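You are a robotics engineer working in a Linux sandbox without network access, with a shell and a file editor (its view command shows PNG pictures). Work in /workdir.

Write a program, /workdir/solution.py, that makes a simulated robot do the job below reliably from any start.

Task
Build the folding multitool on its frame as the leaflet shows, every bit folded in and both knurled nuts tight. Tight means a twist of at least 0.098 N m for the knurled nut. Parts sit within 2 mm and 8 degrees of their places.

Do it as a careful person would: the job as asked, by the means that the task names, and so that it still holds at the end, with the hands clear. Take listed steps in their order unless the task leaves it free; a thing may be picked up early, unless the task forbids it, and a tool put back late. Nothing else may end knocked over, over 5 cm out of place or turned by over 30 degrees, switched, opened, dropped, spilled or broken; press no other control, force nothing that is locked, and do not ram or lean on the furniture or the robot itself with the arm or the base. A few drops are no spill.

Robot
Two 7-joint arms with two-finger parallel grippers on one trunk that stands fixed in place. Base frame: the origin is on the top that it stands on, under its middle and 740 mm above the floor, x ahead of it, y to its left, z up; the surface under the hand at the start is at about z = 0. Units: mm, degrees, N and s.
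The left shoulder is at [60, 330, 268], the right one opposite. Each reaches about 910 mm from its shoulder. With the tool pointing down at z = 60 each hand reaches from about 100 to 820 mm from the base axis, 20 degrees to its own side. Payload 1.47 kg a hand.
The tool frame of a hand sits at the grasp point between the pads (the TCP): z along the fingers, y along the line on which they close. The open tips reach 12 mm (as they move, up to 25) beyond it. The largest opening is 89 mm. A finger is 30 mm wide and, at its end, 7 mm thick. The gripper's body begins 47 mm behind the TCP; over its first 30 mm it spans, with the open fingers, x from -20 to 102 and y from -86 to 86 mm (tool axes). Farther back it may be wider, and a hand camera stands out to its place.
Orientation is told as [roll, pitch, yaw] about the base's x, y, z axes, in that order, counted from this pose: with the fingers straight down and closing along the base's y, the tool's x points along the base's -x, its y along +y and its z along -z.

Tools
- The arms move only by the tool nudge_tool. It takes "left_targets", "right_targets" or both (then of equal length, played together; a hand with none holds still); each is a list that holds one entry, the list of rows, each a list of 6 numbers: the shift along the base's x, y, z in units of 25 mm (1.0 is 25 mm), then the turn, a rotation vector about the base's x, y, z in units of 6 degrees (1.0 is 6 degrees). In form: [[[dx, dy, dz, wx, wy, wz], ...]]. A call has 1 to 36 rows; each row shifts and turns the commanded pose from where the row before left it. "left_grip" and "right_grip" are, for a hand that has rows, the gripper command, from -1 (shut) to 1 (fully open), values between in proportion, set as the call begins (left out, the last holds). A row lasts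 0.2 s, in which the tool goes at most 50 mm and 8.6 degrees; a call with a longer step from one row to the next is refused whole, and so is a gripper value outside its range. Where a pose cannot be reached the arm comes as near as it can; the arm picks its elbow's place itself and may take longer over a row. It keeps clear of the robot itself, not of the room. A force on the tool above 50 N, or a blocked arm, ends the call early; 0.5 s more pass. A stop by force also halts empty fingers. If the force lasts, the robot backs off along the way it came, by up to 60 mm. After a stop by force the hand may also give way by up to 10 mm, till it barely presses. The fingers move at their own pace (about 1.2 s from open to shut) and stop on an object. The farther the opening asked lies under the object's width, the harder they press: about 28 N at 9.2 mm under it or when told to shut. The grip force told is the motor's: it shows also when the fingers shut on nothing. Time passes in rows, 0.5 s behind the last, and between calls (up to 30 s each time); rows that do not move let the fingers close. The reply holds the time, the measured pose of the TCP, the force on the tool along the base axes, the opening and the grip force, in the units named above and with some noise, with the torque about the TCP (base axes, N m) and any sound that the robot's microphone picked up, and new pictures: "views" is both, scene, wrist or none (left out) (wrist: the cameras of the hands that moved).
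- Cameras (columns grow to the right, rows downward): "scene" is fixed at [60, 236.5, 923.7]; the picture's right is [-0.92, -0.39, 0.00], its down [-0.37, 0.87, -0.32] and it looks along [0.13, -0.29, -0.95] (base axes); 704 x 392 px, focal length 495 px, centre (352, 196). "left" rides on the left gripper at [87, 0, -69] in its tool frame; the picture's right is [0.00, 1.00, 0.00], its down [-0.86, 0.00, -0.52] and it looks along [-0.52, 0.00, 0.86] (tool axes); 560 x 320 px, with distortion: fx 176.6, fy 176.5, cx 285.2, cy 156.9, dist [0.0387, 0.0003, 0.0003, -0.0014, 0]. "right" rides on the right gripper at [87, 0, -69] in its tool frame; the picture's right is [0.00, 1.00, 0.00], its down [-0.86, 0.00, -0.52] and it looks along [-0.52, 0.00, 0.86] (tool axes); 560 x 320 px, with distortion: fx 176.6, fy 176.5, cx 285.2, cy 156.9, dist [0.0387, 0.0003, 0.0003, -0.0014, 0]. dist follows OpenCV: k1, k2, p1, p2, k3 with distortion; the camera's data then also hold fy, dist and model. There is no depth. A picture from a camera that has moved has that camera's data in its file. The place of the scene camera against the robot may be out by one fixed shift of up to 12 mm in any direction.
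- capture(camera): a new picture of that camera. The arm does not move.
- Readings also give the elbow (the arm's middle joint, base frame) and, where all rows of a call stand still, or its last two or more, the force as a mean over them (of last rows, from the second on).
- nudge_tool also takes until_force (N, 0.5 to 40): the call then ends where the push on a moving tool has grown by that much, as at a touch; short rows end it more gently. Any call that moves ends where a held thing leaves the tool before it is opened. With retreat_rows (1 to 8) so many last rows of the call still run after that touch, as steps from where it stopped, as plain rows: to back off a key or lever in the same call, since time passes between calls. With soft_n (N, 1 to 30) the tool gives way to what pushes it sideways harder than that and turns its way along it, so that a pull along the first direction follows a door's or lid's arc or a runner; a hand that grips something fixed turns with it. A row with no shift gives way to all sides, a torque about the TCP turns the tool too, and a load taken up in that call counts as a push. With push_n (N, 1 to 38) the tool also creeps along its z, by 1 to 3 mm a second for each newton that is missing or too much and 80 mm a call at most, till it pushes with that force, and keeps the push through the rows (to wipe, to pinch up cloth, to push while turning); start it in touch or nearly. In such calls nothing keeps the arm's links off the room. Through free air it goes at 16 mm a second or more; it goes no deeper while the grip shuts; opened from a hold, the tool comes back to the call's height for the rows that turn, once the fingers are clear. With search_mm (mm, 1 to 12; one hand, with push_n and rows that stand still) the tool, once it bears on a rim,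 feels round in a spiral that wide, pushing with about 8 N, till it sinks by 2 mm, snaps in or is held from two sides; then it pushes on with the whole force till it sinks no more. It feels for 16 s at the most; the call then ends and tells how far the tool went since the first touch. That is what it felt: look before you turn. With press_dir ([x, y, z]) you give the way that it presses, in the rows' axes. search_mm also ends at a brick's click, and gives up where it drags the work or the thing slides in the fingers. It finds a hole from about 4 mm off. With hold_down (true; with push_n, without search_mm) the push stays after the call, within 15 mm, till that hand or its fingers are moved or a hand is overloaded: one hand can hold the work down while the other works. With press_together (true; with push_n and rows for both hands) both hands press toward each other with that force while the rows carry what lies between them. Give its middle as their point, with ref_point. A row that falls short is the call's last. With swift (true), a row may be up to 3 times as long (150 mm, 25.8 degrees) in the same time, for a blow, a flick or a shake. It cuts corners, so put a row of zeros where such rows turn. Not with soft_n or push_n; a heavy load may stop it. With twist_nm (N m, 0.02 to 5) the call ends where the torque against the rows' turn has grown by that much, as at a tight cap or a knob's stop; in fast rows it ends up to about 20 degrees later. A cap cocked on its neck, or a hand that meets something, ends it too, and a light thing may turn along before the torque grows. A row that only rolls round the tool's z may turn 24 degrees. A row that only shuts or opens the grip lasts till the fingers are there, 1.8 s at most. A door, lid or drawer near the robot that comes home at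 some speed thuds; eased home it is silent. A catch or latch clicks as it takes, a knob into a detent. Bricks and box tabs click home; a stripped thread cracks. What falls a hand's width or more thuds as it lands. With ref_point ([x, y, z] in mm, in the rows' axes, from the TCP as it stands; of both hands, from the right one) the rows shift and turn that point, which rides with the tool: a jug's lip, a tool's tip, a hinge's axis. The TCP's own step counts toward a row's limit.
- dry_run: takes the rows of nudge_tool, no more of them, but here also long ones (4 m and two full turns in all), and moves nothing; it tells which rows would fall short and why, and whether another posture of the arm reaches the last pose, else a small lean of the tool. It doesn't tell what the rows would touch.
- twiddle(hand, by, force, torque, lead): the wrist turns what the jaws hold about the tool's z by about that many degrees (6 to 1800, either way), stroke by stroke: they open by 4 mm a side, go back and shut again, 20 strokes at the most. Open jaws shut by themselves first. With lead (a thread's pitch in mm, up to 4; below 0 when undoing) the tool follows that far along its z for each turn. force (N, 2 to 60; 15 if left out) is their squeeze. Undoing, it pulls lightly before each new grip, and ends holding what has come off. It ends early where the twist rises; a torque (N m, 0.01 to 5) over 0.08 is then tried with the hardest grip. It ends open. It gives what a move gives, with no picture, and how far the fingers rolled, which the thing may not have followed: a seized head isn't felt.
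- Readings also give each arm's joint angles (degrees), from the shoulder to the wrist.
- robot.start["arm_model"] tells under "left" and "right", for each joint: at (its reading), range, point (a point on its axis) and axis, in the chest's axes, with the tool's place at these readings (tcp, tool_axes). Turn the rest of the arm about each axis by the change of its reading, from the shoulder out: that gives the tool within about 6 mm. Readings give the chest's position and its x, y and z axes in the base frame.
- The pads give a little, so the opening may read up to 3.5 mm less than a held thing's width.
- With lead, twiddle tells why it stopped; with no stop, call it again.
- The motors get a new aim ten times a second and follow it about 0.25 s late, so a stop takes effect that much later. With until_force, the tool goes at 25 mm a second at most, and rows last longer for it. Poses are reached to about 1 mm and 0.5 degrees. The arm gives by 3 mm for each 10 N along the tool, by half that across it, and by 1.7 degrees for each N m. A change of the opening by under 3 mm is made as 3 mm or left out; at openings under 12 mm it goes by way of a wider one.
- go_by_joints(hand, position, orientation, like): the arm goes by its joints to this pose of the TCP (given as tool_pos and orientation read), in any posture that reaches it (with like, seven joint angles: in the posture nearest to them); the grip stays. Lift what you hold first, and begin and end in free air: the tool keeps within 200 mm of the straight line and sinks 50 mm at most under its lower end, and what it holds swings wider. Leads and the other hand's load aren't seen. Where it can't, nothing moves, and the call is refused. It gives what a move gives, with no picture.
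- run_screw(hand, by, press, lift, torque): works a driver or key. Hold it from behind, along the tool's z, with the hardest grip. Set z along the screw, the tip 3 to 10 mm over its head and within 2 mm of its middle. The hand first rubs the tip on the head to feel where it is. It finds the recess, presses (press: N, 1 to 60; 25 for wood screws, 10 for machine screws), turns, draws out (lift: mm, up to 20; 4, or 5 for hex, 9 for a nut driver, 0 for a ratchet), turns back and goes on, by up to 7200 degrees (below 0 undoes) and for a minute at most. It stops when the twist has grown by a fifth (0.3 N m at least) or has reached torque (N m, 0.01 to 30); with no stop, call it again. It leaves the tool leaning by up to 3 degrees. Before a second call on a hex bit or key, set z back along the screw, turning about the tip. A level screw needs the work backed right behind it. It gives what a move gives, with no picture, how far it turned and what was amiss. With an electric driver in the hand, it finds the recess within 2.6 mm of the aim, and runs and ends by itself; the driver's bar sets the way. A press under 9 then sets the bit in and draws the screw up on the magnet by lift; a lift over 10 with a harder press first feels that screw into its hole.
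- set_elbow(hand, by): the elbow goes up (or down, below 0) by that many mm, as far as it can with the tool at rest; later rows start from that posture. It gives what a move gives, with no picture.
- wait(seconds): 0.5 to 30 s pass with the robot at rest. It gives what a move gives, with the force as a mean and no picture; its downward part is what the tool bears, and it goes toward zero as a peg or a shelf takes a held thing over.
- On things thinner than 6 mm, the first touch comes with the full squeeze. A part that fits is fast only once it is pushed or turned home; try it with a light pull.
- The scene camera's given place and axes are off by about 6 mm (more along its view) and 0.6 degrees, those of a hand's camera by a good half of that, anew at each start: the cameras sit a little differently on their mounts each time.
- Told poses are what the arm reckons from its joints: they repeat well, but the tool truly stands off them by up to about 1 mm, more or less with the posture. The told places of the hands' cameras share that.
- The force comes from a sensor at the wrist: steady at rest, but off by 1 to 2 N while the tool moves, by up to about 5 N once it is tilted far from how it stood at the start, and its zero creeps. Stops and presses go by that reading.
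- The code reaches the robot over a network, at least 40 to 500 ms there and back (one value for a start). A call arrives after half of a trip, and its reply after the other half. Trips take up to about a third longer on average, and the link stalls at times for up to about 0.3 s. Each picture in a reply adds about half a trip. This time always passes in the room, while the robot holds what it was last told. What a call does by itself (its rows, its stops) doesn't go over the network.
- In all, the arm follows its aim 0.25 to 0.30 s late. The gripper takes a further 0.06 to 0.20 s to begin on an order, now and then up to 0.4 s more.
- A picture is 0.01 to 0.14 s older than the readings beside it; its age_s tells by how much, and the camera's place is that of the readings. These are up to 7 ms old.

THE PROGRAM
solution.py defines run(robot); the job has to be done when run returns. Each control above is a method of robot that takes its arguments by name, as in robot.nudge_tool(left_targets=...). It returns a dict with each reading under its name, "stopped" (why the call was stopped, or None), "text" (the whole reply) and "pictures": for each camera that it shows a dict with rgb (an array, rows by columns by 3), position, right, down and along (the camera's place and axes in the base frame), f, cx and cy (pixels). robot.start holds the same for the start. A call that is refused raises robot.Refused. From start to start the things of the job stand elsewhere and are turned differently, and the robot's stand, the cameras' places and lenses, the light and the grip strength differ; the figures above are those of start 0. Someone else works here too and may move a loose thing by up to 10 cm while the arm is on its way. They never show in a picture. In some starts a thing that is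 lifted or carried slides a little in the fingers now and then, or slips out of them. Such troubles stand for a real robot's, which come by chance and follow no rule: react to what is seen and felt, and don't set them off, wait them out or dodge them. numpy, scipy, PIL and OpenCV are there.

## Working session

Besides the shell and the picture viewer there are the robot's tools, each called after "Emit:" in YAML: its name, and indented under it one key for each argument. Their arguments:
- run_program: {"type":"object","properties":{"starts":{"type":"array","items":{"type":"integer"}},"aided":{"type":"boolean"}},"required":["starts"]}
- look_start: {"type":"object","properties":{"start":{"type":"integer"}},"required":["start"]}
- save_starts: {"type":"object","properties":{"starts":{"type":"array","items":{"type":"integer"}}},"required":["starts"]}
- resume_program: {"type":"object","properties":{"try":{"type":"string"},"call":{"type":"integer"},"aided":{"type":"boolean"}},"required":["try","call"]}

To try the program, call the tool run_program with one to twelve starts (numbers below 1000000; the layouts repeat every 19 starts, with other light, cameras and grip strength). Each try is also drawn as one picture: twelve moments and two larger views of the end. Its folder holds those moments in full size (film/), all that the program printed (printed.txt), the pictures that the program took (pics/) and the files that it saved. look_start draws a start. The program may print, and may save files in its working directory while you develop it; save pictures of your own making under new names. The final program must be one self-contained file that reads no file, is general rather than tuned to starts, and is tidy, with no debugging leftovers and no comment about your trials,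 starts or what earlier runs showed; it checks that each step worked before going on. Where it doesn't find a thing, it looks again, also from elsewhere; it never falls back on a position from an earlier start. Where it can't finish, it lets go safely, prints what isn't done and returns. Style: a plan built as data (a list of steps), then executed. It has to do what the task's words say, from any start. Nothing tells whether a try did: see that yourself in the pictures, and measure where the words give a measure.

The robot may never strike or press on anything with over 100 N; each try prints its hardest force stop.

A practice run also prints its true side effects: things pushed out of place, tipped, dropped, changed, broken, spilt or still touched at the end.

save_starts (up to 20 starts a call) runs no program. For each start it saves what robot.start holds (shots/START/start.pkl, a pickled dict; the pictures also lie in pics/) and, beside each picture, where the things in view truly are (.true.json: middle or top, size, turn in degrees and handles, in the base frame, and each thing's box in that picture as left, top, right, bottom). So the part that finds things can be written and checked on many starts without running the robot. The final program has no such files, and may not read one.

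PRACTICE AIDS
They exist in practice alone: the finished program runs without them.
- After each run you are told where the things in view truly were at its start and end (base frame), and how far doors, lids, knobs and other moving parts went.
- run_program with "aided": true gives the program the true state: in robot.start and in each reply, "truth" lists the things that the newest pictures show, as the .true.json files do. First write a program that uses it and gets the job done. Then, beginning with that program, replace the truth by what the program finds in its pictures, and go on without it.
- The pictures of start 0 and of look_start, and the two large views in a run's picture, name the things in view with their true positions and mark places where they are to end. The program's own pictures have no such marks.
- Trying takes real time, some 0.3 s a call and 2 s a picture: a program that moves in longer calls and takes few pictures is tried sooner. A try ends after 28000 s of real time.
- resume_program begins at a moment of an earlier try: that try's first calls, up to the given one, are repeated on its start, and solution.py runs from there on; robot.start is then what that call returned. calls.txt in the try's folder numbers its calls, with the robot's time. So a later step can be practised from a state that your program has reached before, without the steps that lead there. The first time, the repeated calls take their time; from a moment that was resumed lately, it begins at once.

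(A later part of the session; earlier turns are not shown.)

```bash
cd /workdir; python3 -c "
import pickle,json
for i in range(19):
    s=pickle.load(open(f'shots/{i}/start.pkl','rb'))
    print('==',i,s['left_tool_pos'],s['left_orientation'],s['right_tool_pos'],s['right_orientation'],s['chest position'],s['pictures']['scene']['position'],s['pictures']['scene']['along'], s['pictures']['scene']['f'], s['pictures']['left']['f'], s['pictures']['right']['f'])
    th={}
    for c in ['scene','left','right']:
        for t in json.load(open(f'shots/{i}/pics/000_{c}.true.json'))['things']:
            th[(t['name'],tuple(t['centre']))]=t
    for k in sorted(th):
        t=th[k]; print('   ',t['name'],t['centre'],t['size'],t['yaw'],t['tilt'],t['foot_top_z'])
" | head -330
```

```text
== 0 [365.3, 141.4, 360.3] [0.0, 0.0, 0.1] [385.5, -254.7, 349.4] [-0.1, 0.0, 0.1] [0.1, -0.0, 268.1] [ 60.  236.5 923.7] [ 0.1258 -0.2948 -0.9472] 494.7 176.6 176.6
    black side plate [355.0, -165.0, 23.0] [90.0, 16.0, 4.0] -90.0 0 [21.0, 25.0]
    blue hex bit [305.0, 214.0, 24.0] [67.0, 14.0, 5.0] -90.0 0 [21.0, 26.0]
    brass spacer [195.0, -205.0, 24.0] [12.0, 12.0, 5.0] -90.0 0 [21.0, 26.0]
    brass spacer [243.0, -160.0, 24.0] [12.0, 12.0, 5.0] -90.0 0 [21.0, 26.0]
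    brass spacer [243.0, -115.0, 24.0] [12.0, 12.0, 5.0] -90.0 0 [21.0, 26.0]
    green star bit [250.0, 113.0, 24.0] [67.0, 14.0, 5.0] -90.0 0 [21.0, 26.0]
    knurled nut [119.0, 100.0, 5.0] [16.0, 16.0, 10.0] -78.0 0 [0.0, 11.0]
    knurled nut [406.0, -182.0, 14.0] [16.0, 16.0, 10.0] -155.0 0 [9.0, 20.0]
    multitool frame [260.0, -5.0, 45.0] [90.0, 16.0, 40.0] -90.0 0 [25.0, 65.0]
    multitool job board [285.0, -5.0, 14.0] [560.0, 270.0, 29.0] -90.0 0 [0.0, 29.0]
    multitool leaflet [551.0, -18.0, 133.0] [420.0, 193.0, 265.0] -92.0 0 [0.0, 265.0]
    orange hex bit [250.0, 213.0, 24.0] [67.0, 14.0, 5.0] -90.0 0 [21.0, 26.0]
    purple cross bit [360.0, 114.0, 24.0] [67.0, 14.0, 5.0] -90.0 0 [21.0, 26.0]
    red hex bit [195.0, 213.0, 24.0] [67.0, 14.0, 5.0] -90.0 0 [21.0, 26.0]
== 1 [363.3, 145.9, 349.6] [0.0, 0.0, 0.0] [345.4, -184.7, 361.3] [0.0, 0.0, 0.2] [0.2, 0.1, 268.0] [ -88.9 -392.   747.5] [ 0.448   0.4951 -0.7444] 477.5 176.6 176.6
    black side plate [405.0, -165.0, 23.0] [90.0, 16.0, 4.0] -90.0 0 [21.0, 25.0]
    blue hex bit [355.0, 214.0, 24.0] [67.0, 14.0, 5.0] -90.0 0 [21.0, 26.0]
    brass spacer [245.0, -205.0, 24.0] [12.0, 12.0, 5.0] -90.0 0 [21.0, 26.0]
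    brass spacer [245.0, -160.0, 24.0] [12.0, 12.0, 5.0] -90.0 0 [21.0, 26.0]
    brass spacer [245.0, -115.0, 24.0] [12.0, 12.0, 5.0] -90.0 0 [21.0, 26.0]
    brass spacer [293.0, -160.0, 24.0] [12.0, 12.0, 5.0] -90.0 0 [21.0, 26.0]
    brass spacer [293.0, -115.0, 24.0] [12.0, 12.0, 5.0] -90.0 0 [21.0, 26.0]
    green star bit [300.0, 114.0, 24.0] [67.0, 14.0, 5.0] -90.0 0 [21.0, 26.0]
    knurled nut [158.0, -186.0, 5.0] [16.0, 16.0, 10.0] 37.0 0 [0.0, 11.0]
    knurled nut [436.0, -109.0, 14.0] [16.0, 16.0, 10.0] -99.0 0 [9.0, 20.0]
    multitool frame [310.0, -5.0, 45.0] [90.0, 16.0, 40.0] -90.0 0 [25.0, 65.0]
    multitool job board [335.0, -5.0, 14.0] [560.0, 270.0, 29.0] -90.0 0 [0.0, 29.0]
    multitool leaflet [601.0, -13.0, 133.0] [420.0, 193.0, 265.0] -92.0 0 [0.0, 265.0]
    orange hex bit [300.0, 214.0, 24.0] [67.0, 14.0, 5.0] -90.0 0 [21.0, 26.0]
    purple cross bit [410.0, 114.0, 24.0] [67.0, 14.0, 5.0] -90.0 0 [21.0, 26.0]
    red hex bit [245.0, 213.0, 24.0] [67.0, 14.0, 5.0] -90.0 0 [21.0, 26.0]
== 2 [403.9, 226.4, 297.3] [0.0, 0.0, 0.1] [443.5, -133.1, 292.6] [0.0, -0.1, 0.0] [0.0, 0.1, 268.0] [116.7 781.8 449.6] [ 0.2961 -0.8738 -0.3857] 506.6 176.6 176.6
    black side plate [405.0, -115.0, 23.0] [90.0, 16.0, 4.0] -90.0 0 [21.0, 25.0]
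    blue hex bit [355.0, 263.0, 24.0] [67.0, 14.0, 5.0] -90.0 0 [21.0, 26.0]
    brass spacer [293.0, -110.0, 24.0] [12.0, 12.0, 5.0] -90.0 0 [21.0, 26.0]
    brass spacer [293.0, -65.0, 24.0] [12.0, 12.0, 5.0] -90.0 0 [21.0, 26.0]
    green star bit [300.0, 163.0, 24.0] [67.0, 14.0, 5.0] -90.0 0 [21.0, 26.0]
    knurled nut [205.0, -31.0, 14.0] [16.0, 16.0, 10.0] 86.0 0 [9.0, 20.0]
    knurled nut [461.0, 45.0, 14.0] [16.0, 16.0, 10.0] -85.0 0 [9.0, 20.0]
    multitool frame [310.0, 45.0, 45.0] [90.0, 16.0, 40.0] -90.0 0 [25.0, 65.0]
    multitool job board [335.0, 45.0, 14.0] [560.0, 270.0, 29.0] -90.0 0 [0.0, 29.0]
    multitool leaflet [597.0, 56.0, 133.0] [420.0, 193.0, 265.0] -90.0 0 [0.0, 265.0]
    orange hex bit [300.0, 263.0, 24.0] [67.0, 14.0, 5.0] -90.0 0 [21.0, 26.0]
    purple cross bit [410.0, 163.0, 24.0] [67.0, 14.0, 5.0] -90.0 0 [21.0, 26.0]
    red hex bit [245.0, 263.0, 24.0] [67.0, 14.0, 5.0] -90.0 0 [21.0, 26.0]
== 3 [381.9, 261.3, 321.2] [0.0, 0.0, 0.0] [380.1, -93.7, 332.4] [0.0, -0.1, 0.0] [0.1, -0.1, 268.2] [-12.8 248.4 903.5] [ 0.2647 -0.2837 -0.9216] 455.3 176.6 176.6
    black side plate [355.0, -115.0, 23.0] [90.0, 16.0, 4.0] -90.0 0 [21.0, 25.0]
    blue hex bit [305.0, 263.0, 24.0] [67.0, 14.0, 5.0] -90.0 0 [21.0, 26.0]
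    brass spacer [243.0, -110.0, 24.0] [12.0, 12.0, 5.0] -90.0 0 [21.0, 26.0]
    brass spacer [243.0, -65.0, 24.0] [12.0, 12.0, 5.0] -90.0 0 [21.0, 26.0]
    green star bit [250.0, 163.0, 24.0] [67.0, 14.0, 5.0] -90.0 0 [21.0, 26.0]
    knurled nut [115.0, -81.0, 5.0] [16.0, 16.0, 10.0] 18.0 0 [0.0, 11.0]
    knurled nut [218.0, 86.0, 14.0] [16.0, 16.0, 10.0] 39.0 0 [9.0, 20.0]
    multitool frame [260.0, 45.0, 45.0] [90.0, 16.0, 40.0] -90.0 0 [25.0, 65.0]
    multitool job board [285.0, 45.0, 14.0] [560.0, 270.0, 29.0] -90.0 0 [0.0, 29.0]
    multitool leaflet [543.0, 70.0, 133.0] [420.0, 193.0, 265.0] -88.0 0 [0.0, 265.0]
    orange hex bit [250.0, 263.0, 24.0] [67.0, 14.0, 5.0] -90.0 0 [21.0, 26.0]
    purple cross bit [360.0, 163.0, 24.0] [67.0, 14.0, 5.0] -90.0 0 [21.0, 26.0]
    red hex bit [195.0, 263.0, 24.0] [67.0, 14.0, 5.0] -90.0 0 [21.0, 26.0]
== 4 [385.5, 68.7, 323.1] [0.0, 0.0, 0.0] [359.5, -290.6, 367.6] [-0.1, 0.0, 0.1] [0.1, -0.1, 267.9] [ 14.8  36.4 951.4] [ 0.318  -0.1253 -0.9398] 529.2 176.6 176.6
    black side plate [405.0, -215.0, 23.0] [90.0, 16.0, 4.0] -90.0 0 [21.0, 25.0]
    blue hex bit [355.0, 164.0, 24.0] [67.0, 14.0, 5.0] -90.0 0 [21.0, 26.0]
    brass spacer [245.0, -255.0, 24.0] [12.0, 12.0, 5.0] -90.0 0 [21.0, 26.0]
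    brass spacer [245.0, -210.0, 24.0] [12.0, 12.0, 5.0] -90.0 0 [21.0, 26.0]
    brass spacer [245.0, -165.0, 24.0] [12.0, 12.0, 5.0] -90.0 0 [21.0, 26.0]
    brass spacer [293.0, -210.0, 24.0] [12.0, 12.0, 5.0] -90.0 0 [21.0, 26.0]
    brass spacer [293.0, -165.0, 24.0] [12.0, 12.0, 5.0] -90.0 0 [21.0, 26.0]
    green star bit [300.0, 64.0, 24.0] [67.0, 14.0, 5.0] -90.0 0 [21.0, 26.0]
    knurled nut [176.0, 40.0, 5.0] [16.0, 16.0, 10.0] -53.0 180 [0.0, 11.0]
    knurled nut [432.0, -294.0, 14.0] [16.0, 16.0, 10.0] 58.0 0 [9.0, 20.0]
    multitool frame [310.0, -55.0, 45.0] [90.0, 16.0, 40.0] -90.0 0 [25.0, 65.0]
    multitool job board [335.0, -55.0, 14.0] [560.0, 270.0, 29.0] -90.0 0 [0.0, 29.0]
    multitool leaflet [589.0, -85.0, 133.0] [420.0, 193.0, 265.0] -89.0 0 [0.0, 265.0]
    orange hex bit [300.0, 164.0, 24.0] [67.0, 14.0, 5.0] -90.0 0 [21.0, 26.0]
    purple cross bit [410.0, 64.0, 24.0] [67.0, 14.0, 5.0] -90.0 0 [21.0, 26.0]
    red hex bit [245.0, 163.0, 24.0] [67.0, 14.0, 5.0] -90.0 0 [21.0, 26.0]
== 5 [367.9, 134.0, 359.1] [0.0, 0.0, 0.0] [430.3, -170.7, 281.0] [0.0, 0.0, 0.0] [0.1, 0.1, 268.0] [ 107.3 -209.8  926.2] [ 0.1714  0.2649 -0.9489] 438.3 176.6 176.6
    black side plate [405.0, -165.0, 23.0] [90.0, 16.0, 4.0] -90.0 0 [21.0, 25.0]
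    blue hex bit [355.0, 214.0, 24.0] [67.0, 14.0, 5.0] -90.0 0 [21.0, 26.0]
    brass spacer [245.0, -205.0, 24.0] [12.0, 12.0, 5.0] -90.0 0 [21.0, 26.0]
    brass spacer [245.0, -160.0, 24.0] [12.0, 12.0, 5.0] -90.0 0 [21.0, 26.0]
    brass spacer [245.0, -115.0, 24.0] [12.0, 12.0, 5.0] -90.0 0 [21.0, 26.0]
    brass spacer [293.0, -160.0, 24.0] [12.0, 12.0, 5.0] -90.0 0 [21.0, 26.0]
    brass spacer [293.0, -115.0, 24.0] [12.0, 12.0, 5.0] -90.0 0 [21.0, 26.0]
    green star bit [300.0, 114.0, 24.0] [67.0, 14.0, 5.0] -90.0 0 [21.0, 26.0]
    knurled nut [201.0, 61.0, 14.0] [16.0, 16.0, 10.0] -156.0 0 [9.0, 20.0]
    knurled nut [407.0, -216.0, 14.0] [16.0, 16.0, 10.0] 17.0 0 [9.0, 20.0]
    multitool frame [310.0, -5.0, 45.0] [90.0, 16.0, 40.0] -90.0 0 [25.0, 65.0]
    multitool job board [335.0, -5.0, 14.0] [560.0, 270.0, 29.0] -90.0 0 [0.0, 29.0]
    multitool leaflet [610.0, 29.0, 133.0] [420.0, 193.0, 265.0] -89.0 0 [0.0, 265.0]
    orange hex bit [300.0, 214.0, 24.0] [67.0, 14.0, 5.0] -90.0 0 [21.0, 26.0]
    purple cross bit [410.0, 114.0, 24.0] [67.0, 14.0, 5.0] -90.0 0 [21.0, 26.0]
    red hex bit [245.0, 214.0, 24.0] [67.0, 14.0, 5.0] -90.0 0 [21.0, 26.0]
== 6 [455.2, 86.1, 268.1] [-0.1, -0.1, 0.1] [399.3, -234.8, 338.1] [0.1, 0.0, 0.0] [-0.0, 0.1, 268.0] [ 92.4 -18.9 951.5] [ 0.1487  0.0252 -0.9886] 469.4 176.6 176.6
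    black side plate [405.0, -165.0, 23.0] [90.0, 16.0, 4.0] -90.0 0 [21.0, 25.0]
    blue hex bit [355.0, 214.0, 24.0] [67.0, 14.0, 5.0] -90.0 0 [21.0, 26.0]
    brass spacer [245.0, -205.0, 24.0] [12.0, 12.0, 5.0] -90.0 0 [21.0, 26.0]
    brass spacer [245.0, -160.0, 24.0] [12.0, 12.0, 5.0] -90.0 0 [21.0, 26.0]
    brass spacer [245.0, -115.0, 24.0] [12.0, 12.0, 5.0] -90.0 0 [21.0, 26.0]
    brass spacer [293.0, -160.0, 24.0] [12.0, 12.0, 5.0] -90.0 0 [21.0, 26.0]
    brass spacer [293.0, -115.0, 24.0] [12.0, 12.0, 5.0] -90.0 0 [21.0, 26.0]
    green star bit [300.0, 114.0, 24.0] [67.0, 14.0, 5.0] -90.0 0 [21.0, 26.0]
    knurled nut [178.0, -268.0, 5.0] [16.0, 16.0, 10.0] 71.0 180 [0.0, 11.0]
    knurled nut [231.0, 42.0, 14.0] [16.0, 16.0, 10.0] 29.0 0 [9.0, 20.0]
    multitool frame [310.0, -5.0, 45.0] [90.0, 16.0, 40.0] -90.0 0 [25.0, 65.0]
    multitool job board [335.0, -5.0, 14.0] [560.0, 270.0, 29.0] -90.0 0 [0.0, 29.0]
    multitool leaflet [601.0, -35.0, 133.0] [420.0, 193.0, 265.0] -89.0 0 [0.0, 265.0]
    orange hex bit [300.0, 214.0, 24.0] [67.0, 14.0, 5.0] -90.0 0 [21.0, 26.0]
    purple cross bit [410.0, 114.0, 24.0] [67.0, 14.0, 5.0] -90.0 0 [21.0, 26.0]
    red hex bit [245.0, 213.0, 24.0] [67.0, 14.0, 5.0] -90.0 0 [21.0, 26.0]
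== 7 [384.5, 75.7, 288.5] [0.0, 0.0, 0.0] [396.0, -239.5, 273.7] [0.0, 0.0, 0.0] [-0.0, -0.1, 268.0] [-135.5  283.6  856.4] [ 0.3863 -0.4302 -0.8159] 535.4 176.6 176.6
    black side plate [355.0, -215.0, 23.0] [90.0, 16.0, 4.0] -90.0 0 [21.0, 25.0]
    blue hex bit [305.0, 164.0, 24.0] [67.0, 14.0, 5.0] -90.0 0 [21.0, 26.0]
    brass spacer [195.0, -255.0, 24.0] [12.0, 12.0, 5.0] -90.0 0 [21.0, 26.0]
    brass spacer [195.0, -210.0, 24.0] [12.0, 12.0, 5.0] -90.0 0 [21.0, 26.0]
    brass spacer [195.0, -165.0, 24.0] [12.0, 12.0, 5.0] -90.0 0 [21.0, 26.0]
    brass spacer [243.0, -210.0, 24.0] [12.0, 12.0, 5.0] -90.0 0 [21.0, 26.0]
    brass spacer [243.0, -165.0, 24.0] [12.0, 12.0, 5.0] -90.0 0 [21.0, 26.0]
    green star bit [250.0, 63.0, 24.0] [67.0, 14.0, 5.0] -90.0 0 [21.0, 26.0]
    knurled nut [218.0, 0.0, 14.0] [16.0, 16.0, 10.0] -124.0 0 [9.0, 20.0]
    knurled nut [389.0, -395.0, 5.0] [16.0, 16.0, 10.0] 136.0 0 [0.0, 11.0]
    multitool frame [260.0, -55.0, 45.0] [90.0, 16.0, 40.0] -90.0 0 [25.0, 65.0]
    multitool job board [285.0, -55.0, 14.0] [560.0, 270.0, 29.0] -90.0 0 [0.0, 29.0]
    multitool leaflet [547.0, -36.0, 133.0] [420.0, 193.0, 265.0] -88.0 0 [0.0, 265.0]
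    orange hex bit [250.0, 163.0, 24.0] [67.0, 14.0, 5.0] -90.0 0 [21.0, 26.0]
    purple cross bit [360.0, 64.0, 24.0] [67.0, 14.0, 5.0] -90.0 0 [21.0, 26.0]
    red hex bit [195.0, 163.0, 24.0] [67.0, 14.0, 5.0] -90.0 0 [21.0, 26.0]
== 8 [382.6, 83.7, 338.8] [0.0, 0.0, 0.1] [359.7, -155.0, 354.1] [0.1, 0.0, 0.0] [-0.1, -0.0, 267.9] [ 45.5 654.3 582.5] [ 0.3767 -0.7509 -0.5425] 491.0 176.6 176.6
    black side plate [405.0, -165.0, 23.0] [90.0, 16.0, 4.0] -90.0 0 [21.0, 25.0]
    blue hex bit [355.0, 214.0, 24.0] [67.0, 14.0, 5.0] -90.0 0 [21.0, 26.0]
    brass spacer [245.0, -205.0, 24.0] [12.0, 12.0, 5.0] -90.0 0 [21.0, 26.0]
    brass spacer [245.0, -160.0, 24.0] [12.0, 12.0, 5.0] -90.0 0 [21.0, 26.0]
    brass spacer [245.0, -115.0, 24.0] [12.0, 12.0, 5.0] -90.0 0 [21.0, 26.0]
    brass spacer [293.0, -160.0, 24.0] [12.0, 12.0, 5.0] -90.0 0 [21.0, 26.0]
    brass spacer [293.0, -115.0, 24.0] [12.0, 12.0, 5.0] -90.0 0 [21.0, 26.0]
    green star bit [300.0, 114.0, 24.0] [67.0, 14.0, 5.0] -90.0 0 [21.0, 26.0]
    knurled nut [292.0, -206.0, 14.0] [16.0, 16.0, 10.0] -126.0 0 [9.0, 20.0]
    knurled nut [310.0, -135.0, 14.0] [16.0, 16.0, 10.0] -124.0 0 [9.0, 20.0]
    multitool frame [310.0, -5.0, 45.0] [90.0, 16.0, 40.0] -90.0 0 [25.0, 65.0]
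    multitool job board [335.0, -5.0, 14.0] [560.0, 270.0, 29.0] -90.0 0 [0.0, 29.0]
    multitool leaflet [591.0, -8.0, 133.0] [420.0, 193.0, 265.0] -90.0 0 [0.0, 265.0]
    orange hex bit [300.0, 214.0, 24.0] [67.0, 14.0, 5.0] -90.0 0 [21.0, 26.0]
    purple cross bit [410.0, 114.0, 24.0] [67.0, 14.0, 5.0] -90.0 0 [21.0, 26.0]
    red hex bit [245.0, 213.0, 24.0] [67.0, 14.0, 5.0] -90.0 0 [21.0, 26.0]
== 9 [450.9, 104.6, 272.4] [0.0, 0.0, 0.1] [387.6, -253.2, 308.3] [-0.3, 0.0, -0.1] [-0.0, 0.1, 268.1] [  50.7 -449.8  812.8] [ 0.2505  0.5098 -0.823 ] 490.0 176.6 176.6
    black side plate [355.0, -215.0, 23.0] [90.0, 16.0, 4.0] -90.0 0 [21.0, 25.0]
    blue hex bit [305.0, 164.0, 24.0] [67.0, 14.0, 5.0] -90.0 0 [21.0, 26.0]
    brass spacer [195.0, -255.0, 24.0] [12.0, 12.0, 5.0] -90.0 0 [21.0, 26.0]
    brass spacer [195.0, -210.0, 24.0] [12.0, 12.0, 5.0] -90.0 0 [21.0, 26.0]
    brass spacer [195.0, -165.0, 24.0] [12.0, 12.0, 5.0] -90.0 0 [21.0, 26.0]
    brass spacer [243.0, -210.0, 24.0] [12.0, 12.0, 5.0] -90.0 0 [21.0, 26.0]
    brass spacer [243.0, -165.0, 24.0] [12.0, 12.0, 5.0] -90.0 0 [21.0, 26.0]
    green star bit [250.0, 63.0, 24.0] [67.0, 14.0, 5.0] -90.0 0 [21.0, 26.0]
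    knurled nut [8.0, -117.0, 5.0] [16.0, 16.0, 10.0] 162.0 0 [0.0, 11.0]
    knurled nut [118.0, -175.0, 5.0] [16.0, 16.0, 10.0] -43.0 0 [0.0, 11.0]
    multitool frame [260.0, -55.0, 45.0] [90.0, 16.0, 40.0] -90.0 0 [25.0, 65.0]
    multitool job board [285.0, -55.0, 14.0] [560.0, 270.0, 29.0] -90.0 0 [0.0, 29.0]
    multitool leaflet [545.0, -35.0, 133.0] [420.0, 193.0, 265.0] -89.0 0 [0.0, 265.0]
    orange hex bit [250.0, 163.0, 24.0] [67.0, 14.0, 5.0] -90.0 0 [21.0, 26.0]
    purple cross bit [360.0, 64.0, 24.0] [67.0, 14.0, 5.0] -90.0 0 [21.0, 26.0]
    red hex bit [195.0, 163.0, 24.0] [67.0, 14.0, 5.0] -90.0 0 [21.0, 26.0]
== 10 [362.8, 286.8, 312.9] [0.0, 0.1, 0.0] [383.6, -79.8, 334.5] [0.0, 0.0, 0.0] [-0.1, -0.1, 267.9] [-149.8 -288.4  831.4] [ 0.4672  0.4141 -0.7812] 514.5 176.6 176.6
    black side plate [355.0, -65.0, 23.0] [90.0, 16.0, 4.0] -90.0 0 [21.0, 25.0]
    blue hex bit [305.0, 314.0, 24.0] [67.0, 14.0, 5.0] -90.0 0 [21.0, 26.0]
    brass spacer [195.0, -105.0, 24.0] [12.0, 12.0, 5.0] -90.0 0 [21.0, 26.0]
    brass spacer [195.0, -60.0, 24.0] [12.0, 12.0, 5.0] -90.0 0 [21.0, 26.0]
    brass spacer [195.0, -15.0, 24.0] [12.0, 12.0, 5.0] -90.0 0 [21.0, 26.0]
    brass spacer [243.0, -60.0, 24.0] [12.0, 12.0, 5.0] -90.0 0 [21.0, 26.0]
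    brass spacer [243.0, -15.0, 24.0] [12.0, 12.0, 5.0] -90.0 0 [21.0, 26.0]
    green star bit [250.0, 213.0, 24.0] [67.0, 14.0, 5.0] -90.0 0 [21.0, 26.0]
    knurled nut [224.0, -145.0, 14.0] [16.0, 16.0, 10.0] -23.0 0 [9.0, 20.0]
    knurled nut [415.0, -139.0, 14.0] [16.0, 16.0, 10.0] 129.0 0 [9.0, 20.0]
    multitool frame [260.0, 95.0, 45.0] [90.0, 16.0, 40.0] -90.0 0 [25.0, 65.0]
    multitool job board [285.0, 95.0, 14.0] [560.0, 270.0, 29.0] -90.0 0 [0.0, 29.0]
    multitool leaflet [538.0, 100.0, 133.0] [420.0, 193.0, 265.0] -90.0 0 [0.0, 265.0]
    orange hex bit [250.0, 313.0, 24.0] [67.0, 14.0, 5.0] -90.0 0 [21.0, 26.0]
    purple cross bit [360.0, 214.0, 24.0] [67.0, 14.0, 5.0] -90.0 0 [21.0, 26.0]
    red hex bit [195.0, 313.0, 24.0] [67.0, 14.0, 5.0] -90.0 0 [21.0, 26.0]
== 11 [352.3, 171.6, 346.8] [0.0, 0.0, 0.1] [343.3, -188.5, 354.6] [0.0, 0.0, 0.0] [-0.0, 0.0, 268.0] [-208.6  333.5  741.3] [ 0.5325 -0.4767 -0.6994] 511.3 176.6 176.6
    black side plate [355.0, -165.0, 23.0] [90.0, 16.0, 4.0] -90.0 0 [21.0, 25.0]
    blue hex bit [305.0, 214.0, 24.0] [67.0, 14.0, 5.0] -90.0 0 [21.0, 26.0]
    brass spacer [195.0, -205.0, 24.0] [12.0, 12.0, 5.0] -90.0 0 [21.0, 26.0]
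    brass spacer [195.0, -160.0, 24.0] [12.0, 12.0, 5.0] -90.0 0 [21.0, 26.0]
    brass spacer [195.0, -115.0, 24.0] [12.0, 12.0, 5.0] -90.0 0 [21.0, 26.0]
    brass spacer [243.0, -160.0, 24.0] [12.0, 12.0, 5.0] -90.0 0 [21.0, 26.0]
    brass spacer [243.0, -115.0, 24.0] [12.0, 12.0, 5.0] -90.0 0 [21.0, 26.0]
    green star bit [250.0, 113.0, 24.0] [67.0, 14.0, 5.0] -90.0 0 [21.0, 26.0]
    knurled nut [150.0, -332.0, 5.0] [16.0, 16.0, 10.0] 1.0 0 [0.0, 11.0]
    knurled nut [236.0, -86.0, 14.0] [16.0, 16.0, 10.0] -76.0 0 [9.0, 20.0]
    multitool frame [260.0, -5.0, 45.0] [90.0, 16.0, 40.0] -90.0 0 [25.0, 65.0]
    multitool job board [285.0, -5.0, 14.0] [560.0, 270.0, 29.0] -90.0 0 [0.0, 29.0]
    multitool leaflet [559.0, -20.0, 133.0] [420.0, 193.0, 265.0] -89.0 0 [0.0, 265.0]
    orange hex bit [250.0, 213.0, 24.0] [67.0, 14.0, 5.0] -90.0 0 [21.0, 26.0]
    purple cross bit [360.0, 114.0, 24.0] [67.0, 14.0, 5.0] -90.0 0 [21.0, 26.0]
    red hex bit [195.0, 213.0, 24.0] [67.0, 14.0, 5.0] -90.0 0 [21.0, 26.0]
== 12 [374.6, 114.9, 300.1] [0.1, 0.0, -0.1] [445.3, -336.4, 278.0] [0.0, 0.0, 0.0] [-0.0, -0.1, 268.1] [-112.   281.2  850.4] [ 0.3895 -0.4501 -0.8036] 465.1 176.6 176.6
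    black side plate [355.0, -215.0, 23.0] [90.0, 16.0, 4.0] -90.0 0 [21.0, 25.0]
    blue hex bit [305.0, 164.0, 24.0] [67.0, 14.0, 5.0] -90.0 0 [21.0, 26.0]
    brass spacer [243.0, -210.0, 24.0] [12.0, 12.0, 5.0] -90.0 0 [21.0, 26.0]
    brass spacer [243.0, -165.0, 24.0] [12.0, 12.0, 5.0] -90.0 0 [21.0, 26.0]
    green star bit [250.0, 63.0, 24.0] [67.0, 14.0, 5.0] -90.0 0 [21.0, 26.0]
    knurled nut [194.0, -226.0, 14.0] [16.0, 16.0, 10.0] -97.0 0 [9.0, 20.0]
    knurled nut [299.0, -110.0, 14.0] [16.0, 16.0, 10.0] 141.0 0 [9.0, 20.0]
    multitool frame [260.0, -55.0, 45.0] [90.0, 16.0, 40.0] -90.0 0 [25.0, 65.0]
    multitool job board [285.0, -55.0, 14.0] [560.0, 270.0, 29.0] -90.0 0 [0.0, 29.0]
    multitool leaflet [550.0, -55.0, 133.0] [420.0, 193.0, 265.0] -92.0 0 [0.0, 265.0]
    orange hex bit [250.0, 163.0, 24.0] [67.0, 14.0, 5.0] -90.0 0 [21.0, 26.0]
    purple cross bit [360.0, 64.0, 24.0] [67.0, 14.0, 5.0] -90.0 0 [21.0, 26.0]
    red hex bit [195.0, 163.0, 24.0] [67.0, 14.0, 5.0] -90.0 0 [21.0, 26.0]
== 13 [388.9, 251.4, 371.9] [0.0, 0.0, 0.1] [382.2, -84.8, 349.5] [0.0, 0.0, 0.1] [-0.0, -0.1, 267.9] [ 26.6 248.7 919.1] [ 0.3157 -0.246  -0.9164] 530.3 176.6 176.6
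    black side plate [405.0, -65.0, 23.0] [90.0, 16.0, 4.0] -90.0 0 [21.0, 25.0]
    blue hex bit [355.0, 314.0, 24.0] [67.0, 14.0, 5.0] -90.0 0 [21.0, 26.0]
    brass spacer [245.0, -105.0, 24.0] [12.0, 12.0, 5.0] -90.0 0 [21.0, 26.0]
    brass spacer [245.0, -60.0, 24.0] [12.0, 12.0, 5.0] -90.0 0 [21.0, 26.0]
    brass spacer [245.0, -15.0, 24.0] [12.0, 12.0, 5.0] -90.0 0 [21.0, 26.0]
    brass spacer [293.0, -60.0, 24.0] [12.0, 12.0, 5.0] -90.0 0 [21.0, 26.0]
    brass spacer [293.0, -15.0, 24.0] [12.0, 12.0, 5.0] -90.0 0 [21.0, 26.0]
    green star bit [300.0, 214.0, 24.0] [67.0, 14.0, 5.0] -90.0 0 [21.0, 26.0]
    knurled nut [168.0, -220.0, 5.0] [16.0, 16.0, 10.0] -157.0 0 [0.0, 11.0]
    knurled nut [442.0, -145.0, 14.0] [16.0, 16.0, 10.0] -52.0 0 [9.0, 20.0]
    multitool frame [310.0, 95.0, 45.0] [90.0, 16.0, 40.0] -90.0 0 [25.0, 65.0]
    multitool job board [335.0, 95.0, 14.0] [560.0, 270.0, 29.0] -90.0 0 [0.0, 29.0]
    multitool leaflet [599.0, 99.0, 133.0] [420.0, 193.0, 265.0] -89.0 0 [0.0, 265.0]
    orange hex bit [300.0, 314.0, 24.0] [67.0, 14.0, 5.0] -90.0 0 [21.0, 26.0]
    purple cross bit [410.0, 214.0, 24.0] [67.0, 14.0, 5.0] -90.0 0 [21.0, 26.0]
    red hex bit [245.0, 313.0, 24.0] [67.0, 14.0, 5.0] -90.0 0 [21.0, 26.0]
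== 14 [369.9, 128.5, 363.9] [0.0, 0.0, 0.0] [414.7, -205.4, 300.5] [0.0, -0.1, 0.0] [-0.2, 0.2, 268.1] [-42.9  -5.9 925.9] [ 0.3268 -0.0387 -0.9443] 489.0 176.6 176.6
    black side plate [355.0, -215.0, 23.0] [90.0, 16.0, 4.0] -90.0 0 [21.0, 25.0]
    blue hex bit [305.0, 164.0, 24.0] [67.0, 14.0, 5.0] -90.0 0 [21.0, 26.0]
    brass spacer [195.0, -255.0, 24.0] [12.0, 12.0, 5.0] -90.0 0 [21.0, 26.0]
    brass spacer [195.0, -210.0, 24.0] [12.0, 12.0, 5.0] -90.0 0 [21.0, 26.0]
    brass spacer [195.0, -165.0, 24.0] [12.0, 12.0, 5.0] -90.0 0 [21.0, 26.0]
    brass spacer [243.0, -210.0, 24.0] [12.0, 12.0, 5.0] -90.0 0 [21.0, 26.0]
    brass spacer [243.0, -165.0, 24.0] [12.0, 12.0, 5.0] -90.0 0 [21.0, 26.0]
    green star bit [250.0, 63.0, 24.0] [67.0, 14.0, 5.0] -90.0 0 [21.0, 26.0]
    knurled nut [293.0, -201.0, 14.0] [16.0, 16.0, 10.0] 137.0 0 [9.0, 20.0]
    knurled nut [308.0, 23.0, 14.0] [16.0, 16.0, 10.0] 18.0 0 [9.0, 20.0]
    multitool frame [260.0, -55.0, 45.0] [90.0, 16.0, 40.0] -90.0 0 [25.0, 65.0]
    multitool job board [285.0, -55.0, 14.0] [560.0, 270.0, 29.0] -90.0 0 [0.0, 29.0]
    multitool leaflet [546.0, -52.0, 133.0] [420.0, 193.0, 265.0] -91.0 0 [0.0, 265.0]
    orange hex bit [250.0, 163.0, 24.0] [67.0, 14.0, 5.0] -90.0 0 [21.0, 26.0]
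    purple cross bit [360.0, 64.0, 24.0] [67.0, 14.0, 5.0] -90.0 0 [21.0, 26.0]
    red hex bit [195.0, 163.0, 24.0] [67.0, 14.0, 5.0] -90.0 0 [21.0, 26.0]
== 15 [351.7, 171.5, 364.3] [0.1, 0.0, 0.0] [417.5, -199.7, 298.1] [0.0, 0.0, 0.0] [-0.0, 0.1, 268.1] [ 71.1  34.9 980.2] [ 0.1771 -0.0015 -0.9842] 442.9 176.6 176.6
    black side plate [355.0, -115.0, 23.0] [90.0, 16.0, 4.0] -90.0 0 [21.0, 25.0]
    blue hex bit [305.0, 264.0, 24.0] [67.0, 14.0, 5.0] -90.0 0 [21.0, 26.0]
    brass spacer [195.0, -155.0, 24.0] [12.0, 12.0, 5.0] -90.0 0 [21.0, 26.0]
    brass spacer [195.0, -110.0, 24.0] [12.0, 12.0, 5.0] -90.0 0 [21.0, 26.0]
    brass spacer [195.0, -65.0, 24.0] [12.0, 12.0, 5.0] -90.0 0 [21.0, 26.0]
    brass spacer [243.0, -110.0, 24.0] [12.0, 12.0, 5.0] -90.0 0 [21.0, 26.0]
    brass spacer [243.0, -65.0, 24.0] [12.0, 12.0, 5.0] -90.0 0 [21.0, 26.0]
    green star bit [250.0, 163.0, 24.0] [67.0, 14.0, 5.0] -90.0 0 [21.0, 26.0]
    knurled nut [244.0, -311.0, 5.0] [16.0, 16.0, 10.0] -40.0 0 [0.0, 11.0]
    knurled nut [371.0, -212.0, 14.0] [16.0, 16.0, 10.0] 62.0 0 [9.0, 20.0]
    multitool frame [260.0, 45.0, 45.0] [90.0, 16.0, 40.0] -90.0 0 [25.0, 65.0]
    multitool job board [285.0, 45.0, 14.0] [560.0, 270.0, 29.0] -90.0 0 [0.0, 29.0]
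    multitool leaflet [547.0, 35.0, 133.0] [420.0, 193.0, 265.0] -91.0 0 [0.0, 265.0]
    orange hex bit [250.0, 263.0, 24.0] [67.0, 14.0, 5.0] -90.0 0 [21.0, 26.0]
    purple cross bit [360.0, 164.0, 24.0] [67.0, 14.0, 5.0] -90.0 0 [21.0, 26.0]
    red hex bit [195.0, 263.0, 24.0] [67.0, 14.0, 5.0] -90.0 0 [21.0, 26.0]
== 16 [346.1, 182.9, 335.6] [0.0, 0.0, 0.0] [453.0, -94.5, 272.9] [0.0, 0.0, 0.1] [-0.1, 0.0, 267.8] [108.8 813.5 321.1] [ 0.3087 -0.9271 -0.2125] 536.4 176.6 176.6
    black side plate [405.0, -115.0, 23.0] [90.0, 16.0, 4.0] -90.0 0 [21.0, 25.0]
    blue hex bit [355.0, 264.0, 24.0] [67.0, 14.0, 5.0] -90.0 0 [21.0, 26.0]
    brass spacer [245.0, -155.0, 24.0] [12.0, 12.0, 5.0] -90.0 0 [21.0, 26.0]
    brass spacer [245.0, -110.0, 24.0] [12.0, 12.0, 5.0] -90.0 0 [21.0, 26.0]
    brass spacer [245.0, -65.0, 24.0] [12.0, 12.0, 5.0] -90.0 0 [21.0, 26.0]
    brass spacer [293.0, -110.0, 24.0] [12.0, 12.0, 5.0] -90.0 0 [21.0, 26.0]
    brass spacer [293.0, -65.0, 24.0] [12.0, 12.0, 5.0] -90.0 0 [21.0, 26.0]
    green star bit [300.0, 164.0, 24.0] [67.0, 14.0, 5.0] -90.0 0 [21.0, 26.0]
    knurled nut [397.0, -27.0, 14.0] [16.0, 16.0, 10.0] 85.0 0 [9.0, 20.0]
    knurled nut [412.0, 88.0, 14.0] [16.0, 16.0, 10.0] -51.0 0 [9.0, 20.0]
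    multitool frame [310.0, 45.0, 45.0] [90.0, 16.0, 40.0] -90.0 0 [25.0, 65.0]
    multitool job board [335.0, 45.0, 14.0] [560.0, 270.0, 29.0] -90.0 0 [0.0, 29.0]
    multitool leaflet [599.0, 69.0, 133.0] [420.0, 193.0, 265.0] -87.0 0 [0.0, 265.0]
    orange hex bit [300.0, 264.0, 24.0] [67.0, 14.0, 5.0] -90.0 0 [21.0, 26.0]
    purple cross bit [410.0, 164.0, 24.0] [67.0, 14.0, 5.0] -90.0 0 [21.0, 26.0]
    red hex bit [245.0, 263.0, 24.0] [67.0, 14.0, 5.0] -90.0 0 [21.0, 26.0]
== 17 [390.5, 37.7, 296.3] [0.0, 0.0, 0.2] [376.3, -268.8, 324.7] [0.0, -0.1, 0.1] [-0.0, 0.1, 267.8] [  28.3 -220.   918.4] [ 0.2069  0.1939 -0.9589] 412.5 176.6 176.6
    black side plate [355.0, -215.0, 23.0] [90.0, 16.0, 4.0] -90.0 0 [21.0, 25.0]
    blue hex bit [305.0, 164.0, 24.0] [67.0, 14.0, 5.0] -90.0 0 [21.0, 26.0]
    brass spacer [243.0, -210.0, 24.0] [12.0, 12.0, 5.0] -90.0 0 [21.0, 26.0]
    brass spacer [243.0, -165.0, 24.0] [12.0, 12.0, 5.0] -90.0 0 [21.0, 26.0]
    green star bit [250.0, 63.0, 24.0] [67.0, 14.0, 5.0] -90.0 0 [21.0, 26.0]
    knurled nut [25.0, -199.0, 5.0] [16.0, 16.0, 10.0] -126.0 0 [0.0, 11.0]
    knurled nut [261.0, -237.0, 14.0] [16.0, 16.0, 10.0] 61.0 0 [9.0, 20.0]
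    multitool frame [260.0, -55.0, 45.0] [90.0, 16.0, 40.0] -90.0 0 [25.0, 65.0]
    multitool job board [285.0, -55.0, 14.0] [560.0, 270.0, 29.0] -90.0 0 [0.0, 29.0]
    multitool leaflet [548.0, -44.0, 133.0] [420.0, 193.0, 265.0] -89.0 0 [0.0, 265.0]
    orange hex bit [250.0, 163.0, 24.0] [67.0, 14.0, 5.0] -90.0 0 [21.0, 26.0]
    purple cross bit [360.0, 64.0, 24.0] [67.0, 14.0, 5.0] -90.0 0 [21.0, 26.0]
    red hex bit [195.0, 163.0, 24.0] [67.0, 14.0, 5.0] -90.0 0 [21.0, 26.0]
== 18 [319.1, 33.6, 371.5] [0.0, 0.0, 0.2] [492.1, -326.3, 277.6] [0.0, 0.0, 0.0] [-0.1, 0.0, 268.0] [ 41.8 626.5 600.2] [ 0.3299 -0.7572 -0.5638] 512.1 176.6 176.6
    black side plate [355.0, -215.0, 23.0] [90.0, 16.0, 4.0] -90.0 0 [21.0, 25.0]
    blue hex bit [305.0, 164.0, 24.0] [67.0, 14.0, 5.0] -90.0 0 [21.0, 26.0]
    brass spacer [195.0, -255.0, 24.0] [12.0, 12.0, 5.0] -90.0 0 [21.0, 26.0]
    brass spacer [195.0, -210.0, 24.0] [12.0, 12.0, 5.0] -90.0 0 [21.0, 26.0]
    brass spacer [195.0, -165.0, 24.0] [12.0, 12.0, 5.0] -90.0 0 [21.0, 26.0]
    brass spacer [243.0, -210.0, 24.0] [12.0, 12.0, 5.0] -90.0 0 [21.0, 26.0]
    brass spacer [243.0, -165.0, 24.0] [12.0, 12.0, 5.0] -90.0 0 [21.0, 26.0]
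    green star bit [250.0, 63.0, 24.0] [67.0, 14.0, 5.0] -90.0 0 [21.0, 26.0]
    knurled nut [196.0, -79.0, 14.0] [16.0, 16.0, 10.0] 62.0 0 [9.0, 20.0]
    knurled nut [392.0, -248.0, 14.0] [16.0, 16.0, 10.0] -64.0 0 [9.0, 20.0]
    multitool frame [260.0, -55.0, 45.0] [90.0, 16.0, 40.0] -90.0 0 [25.0, 65.0]
    multitool job board [285.0, -55.0, 14.0] [560.0, 270.0, 29.0] -90.0 0 [0.0, 29.0]
    multitool leaflet [553.0, -76.0, 133.0] [420.0, 193.0, 265.0] -93.0 0 [0.0, 265.0]
    orange hex bit [250.0, 163.0, 24.0] [67.0, 14.0, 5.0] -90.0 0 [21.0, 26.0]
    purple cross bit [360.0, 64.0, 24.0] [67.0, 14.0, 5.0] -90.0 0 [21.0, 26.0]
    red hex bit [195.0, 163.0, 24.0] [67.0, 14.0, 5.0] -90.0 0 [21.0, 26.0]
```

```bash
cd /workdir; mkdir -p v; python3 -c "
import pickle,cv2,numpy as np
ims=[]
for i in range(19):
    s=pickle.load(open(f'shots/{i}/start.pkl','rb'))
    im=s['pictures']['scene']['rgb'][:,:,::-1].copy()
    cv2.putText(im,str(i),(10,30),0,1,(0,0,255),2)
    ims.append(im)
ims.append(ims[0]*0)
for j in range(0,20,6):
    a=ims[j:j+6]
    while len(a)<6:a.append(ims[0]*0)
    cv2.imwrite(f'v/sc{j}.png',np.vstack([np.hstack(a[k:k+2]) for k in (0,2,4)]))
"
```

```text
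(no output)
```

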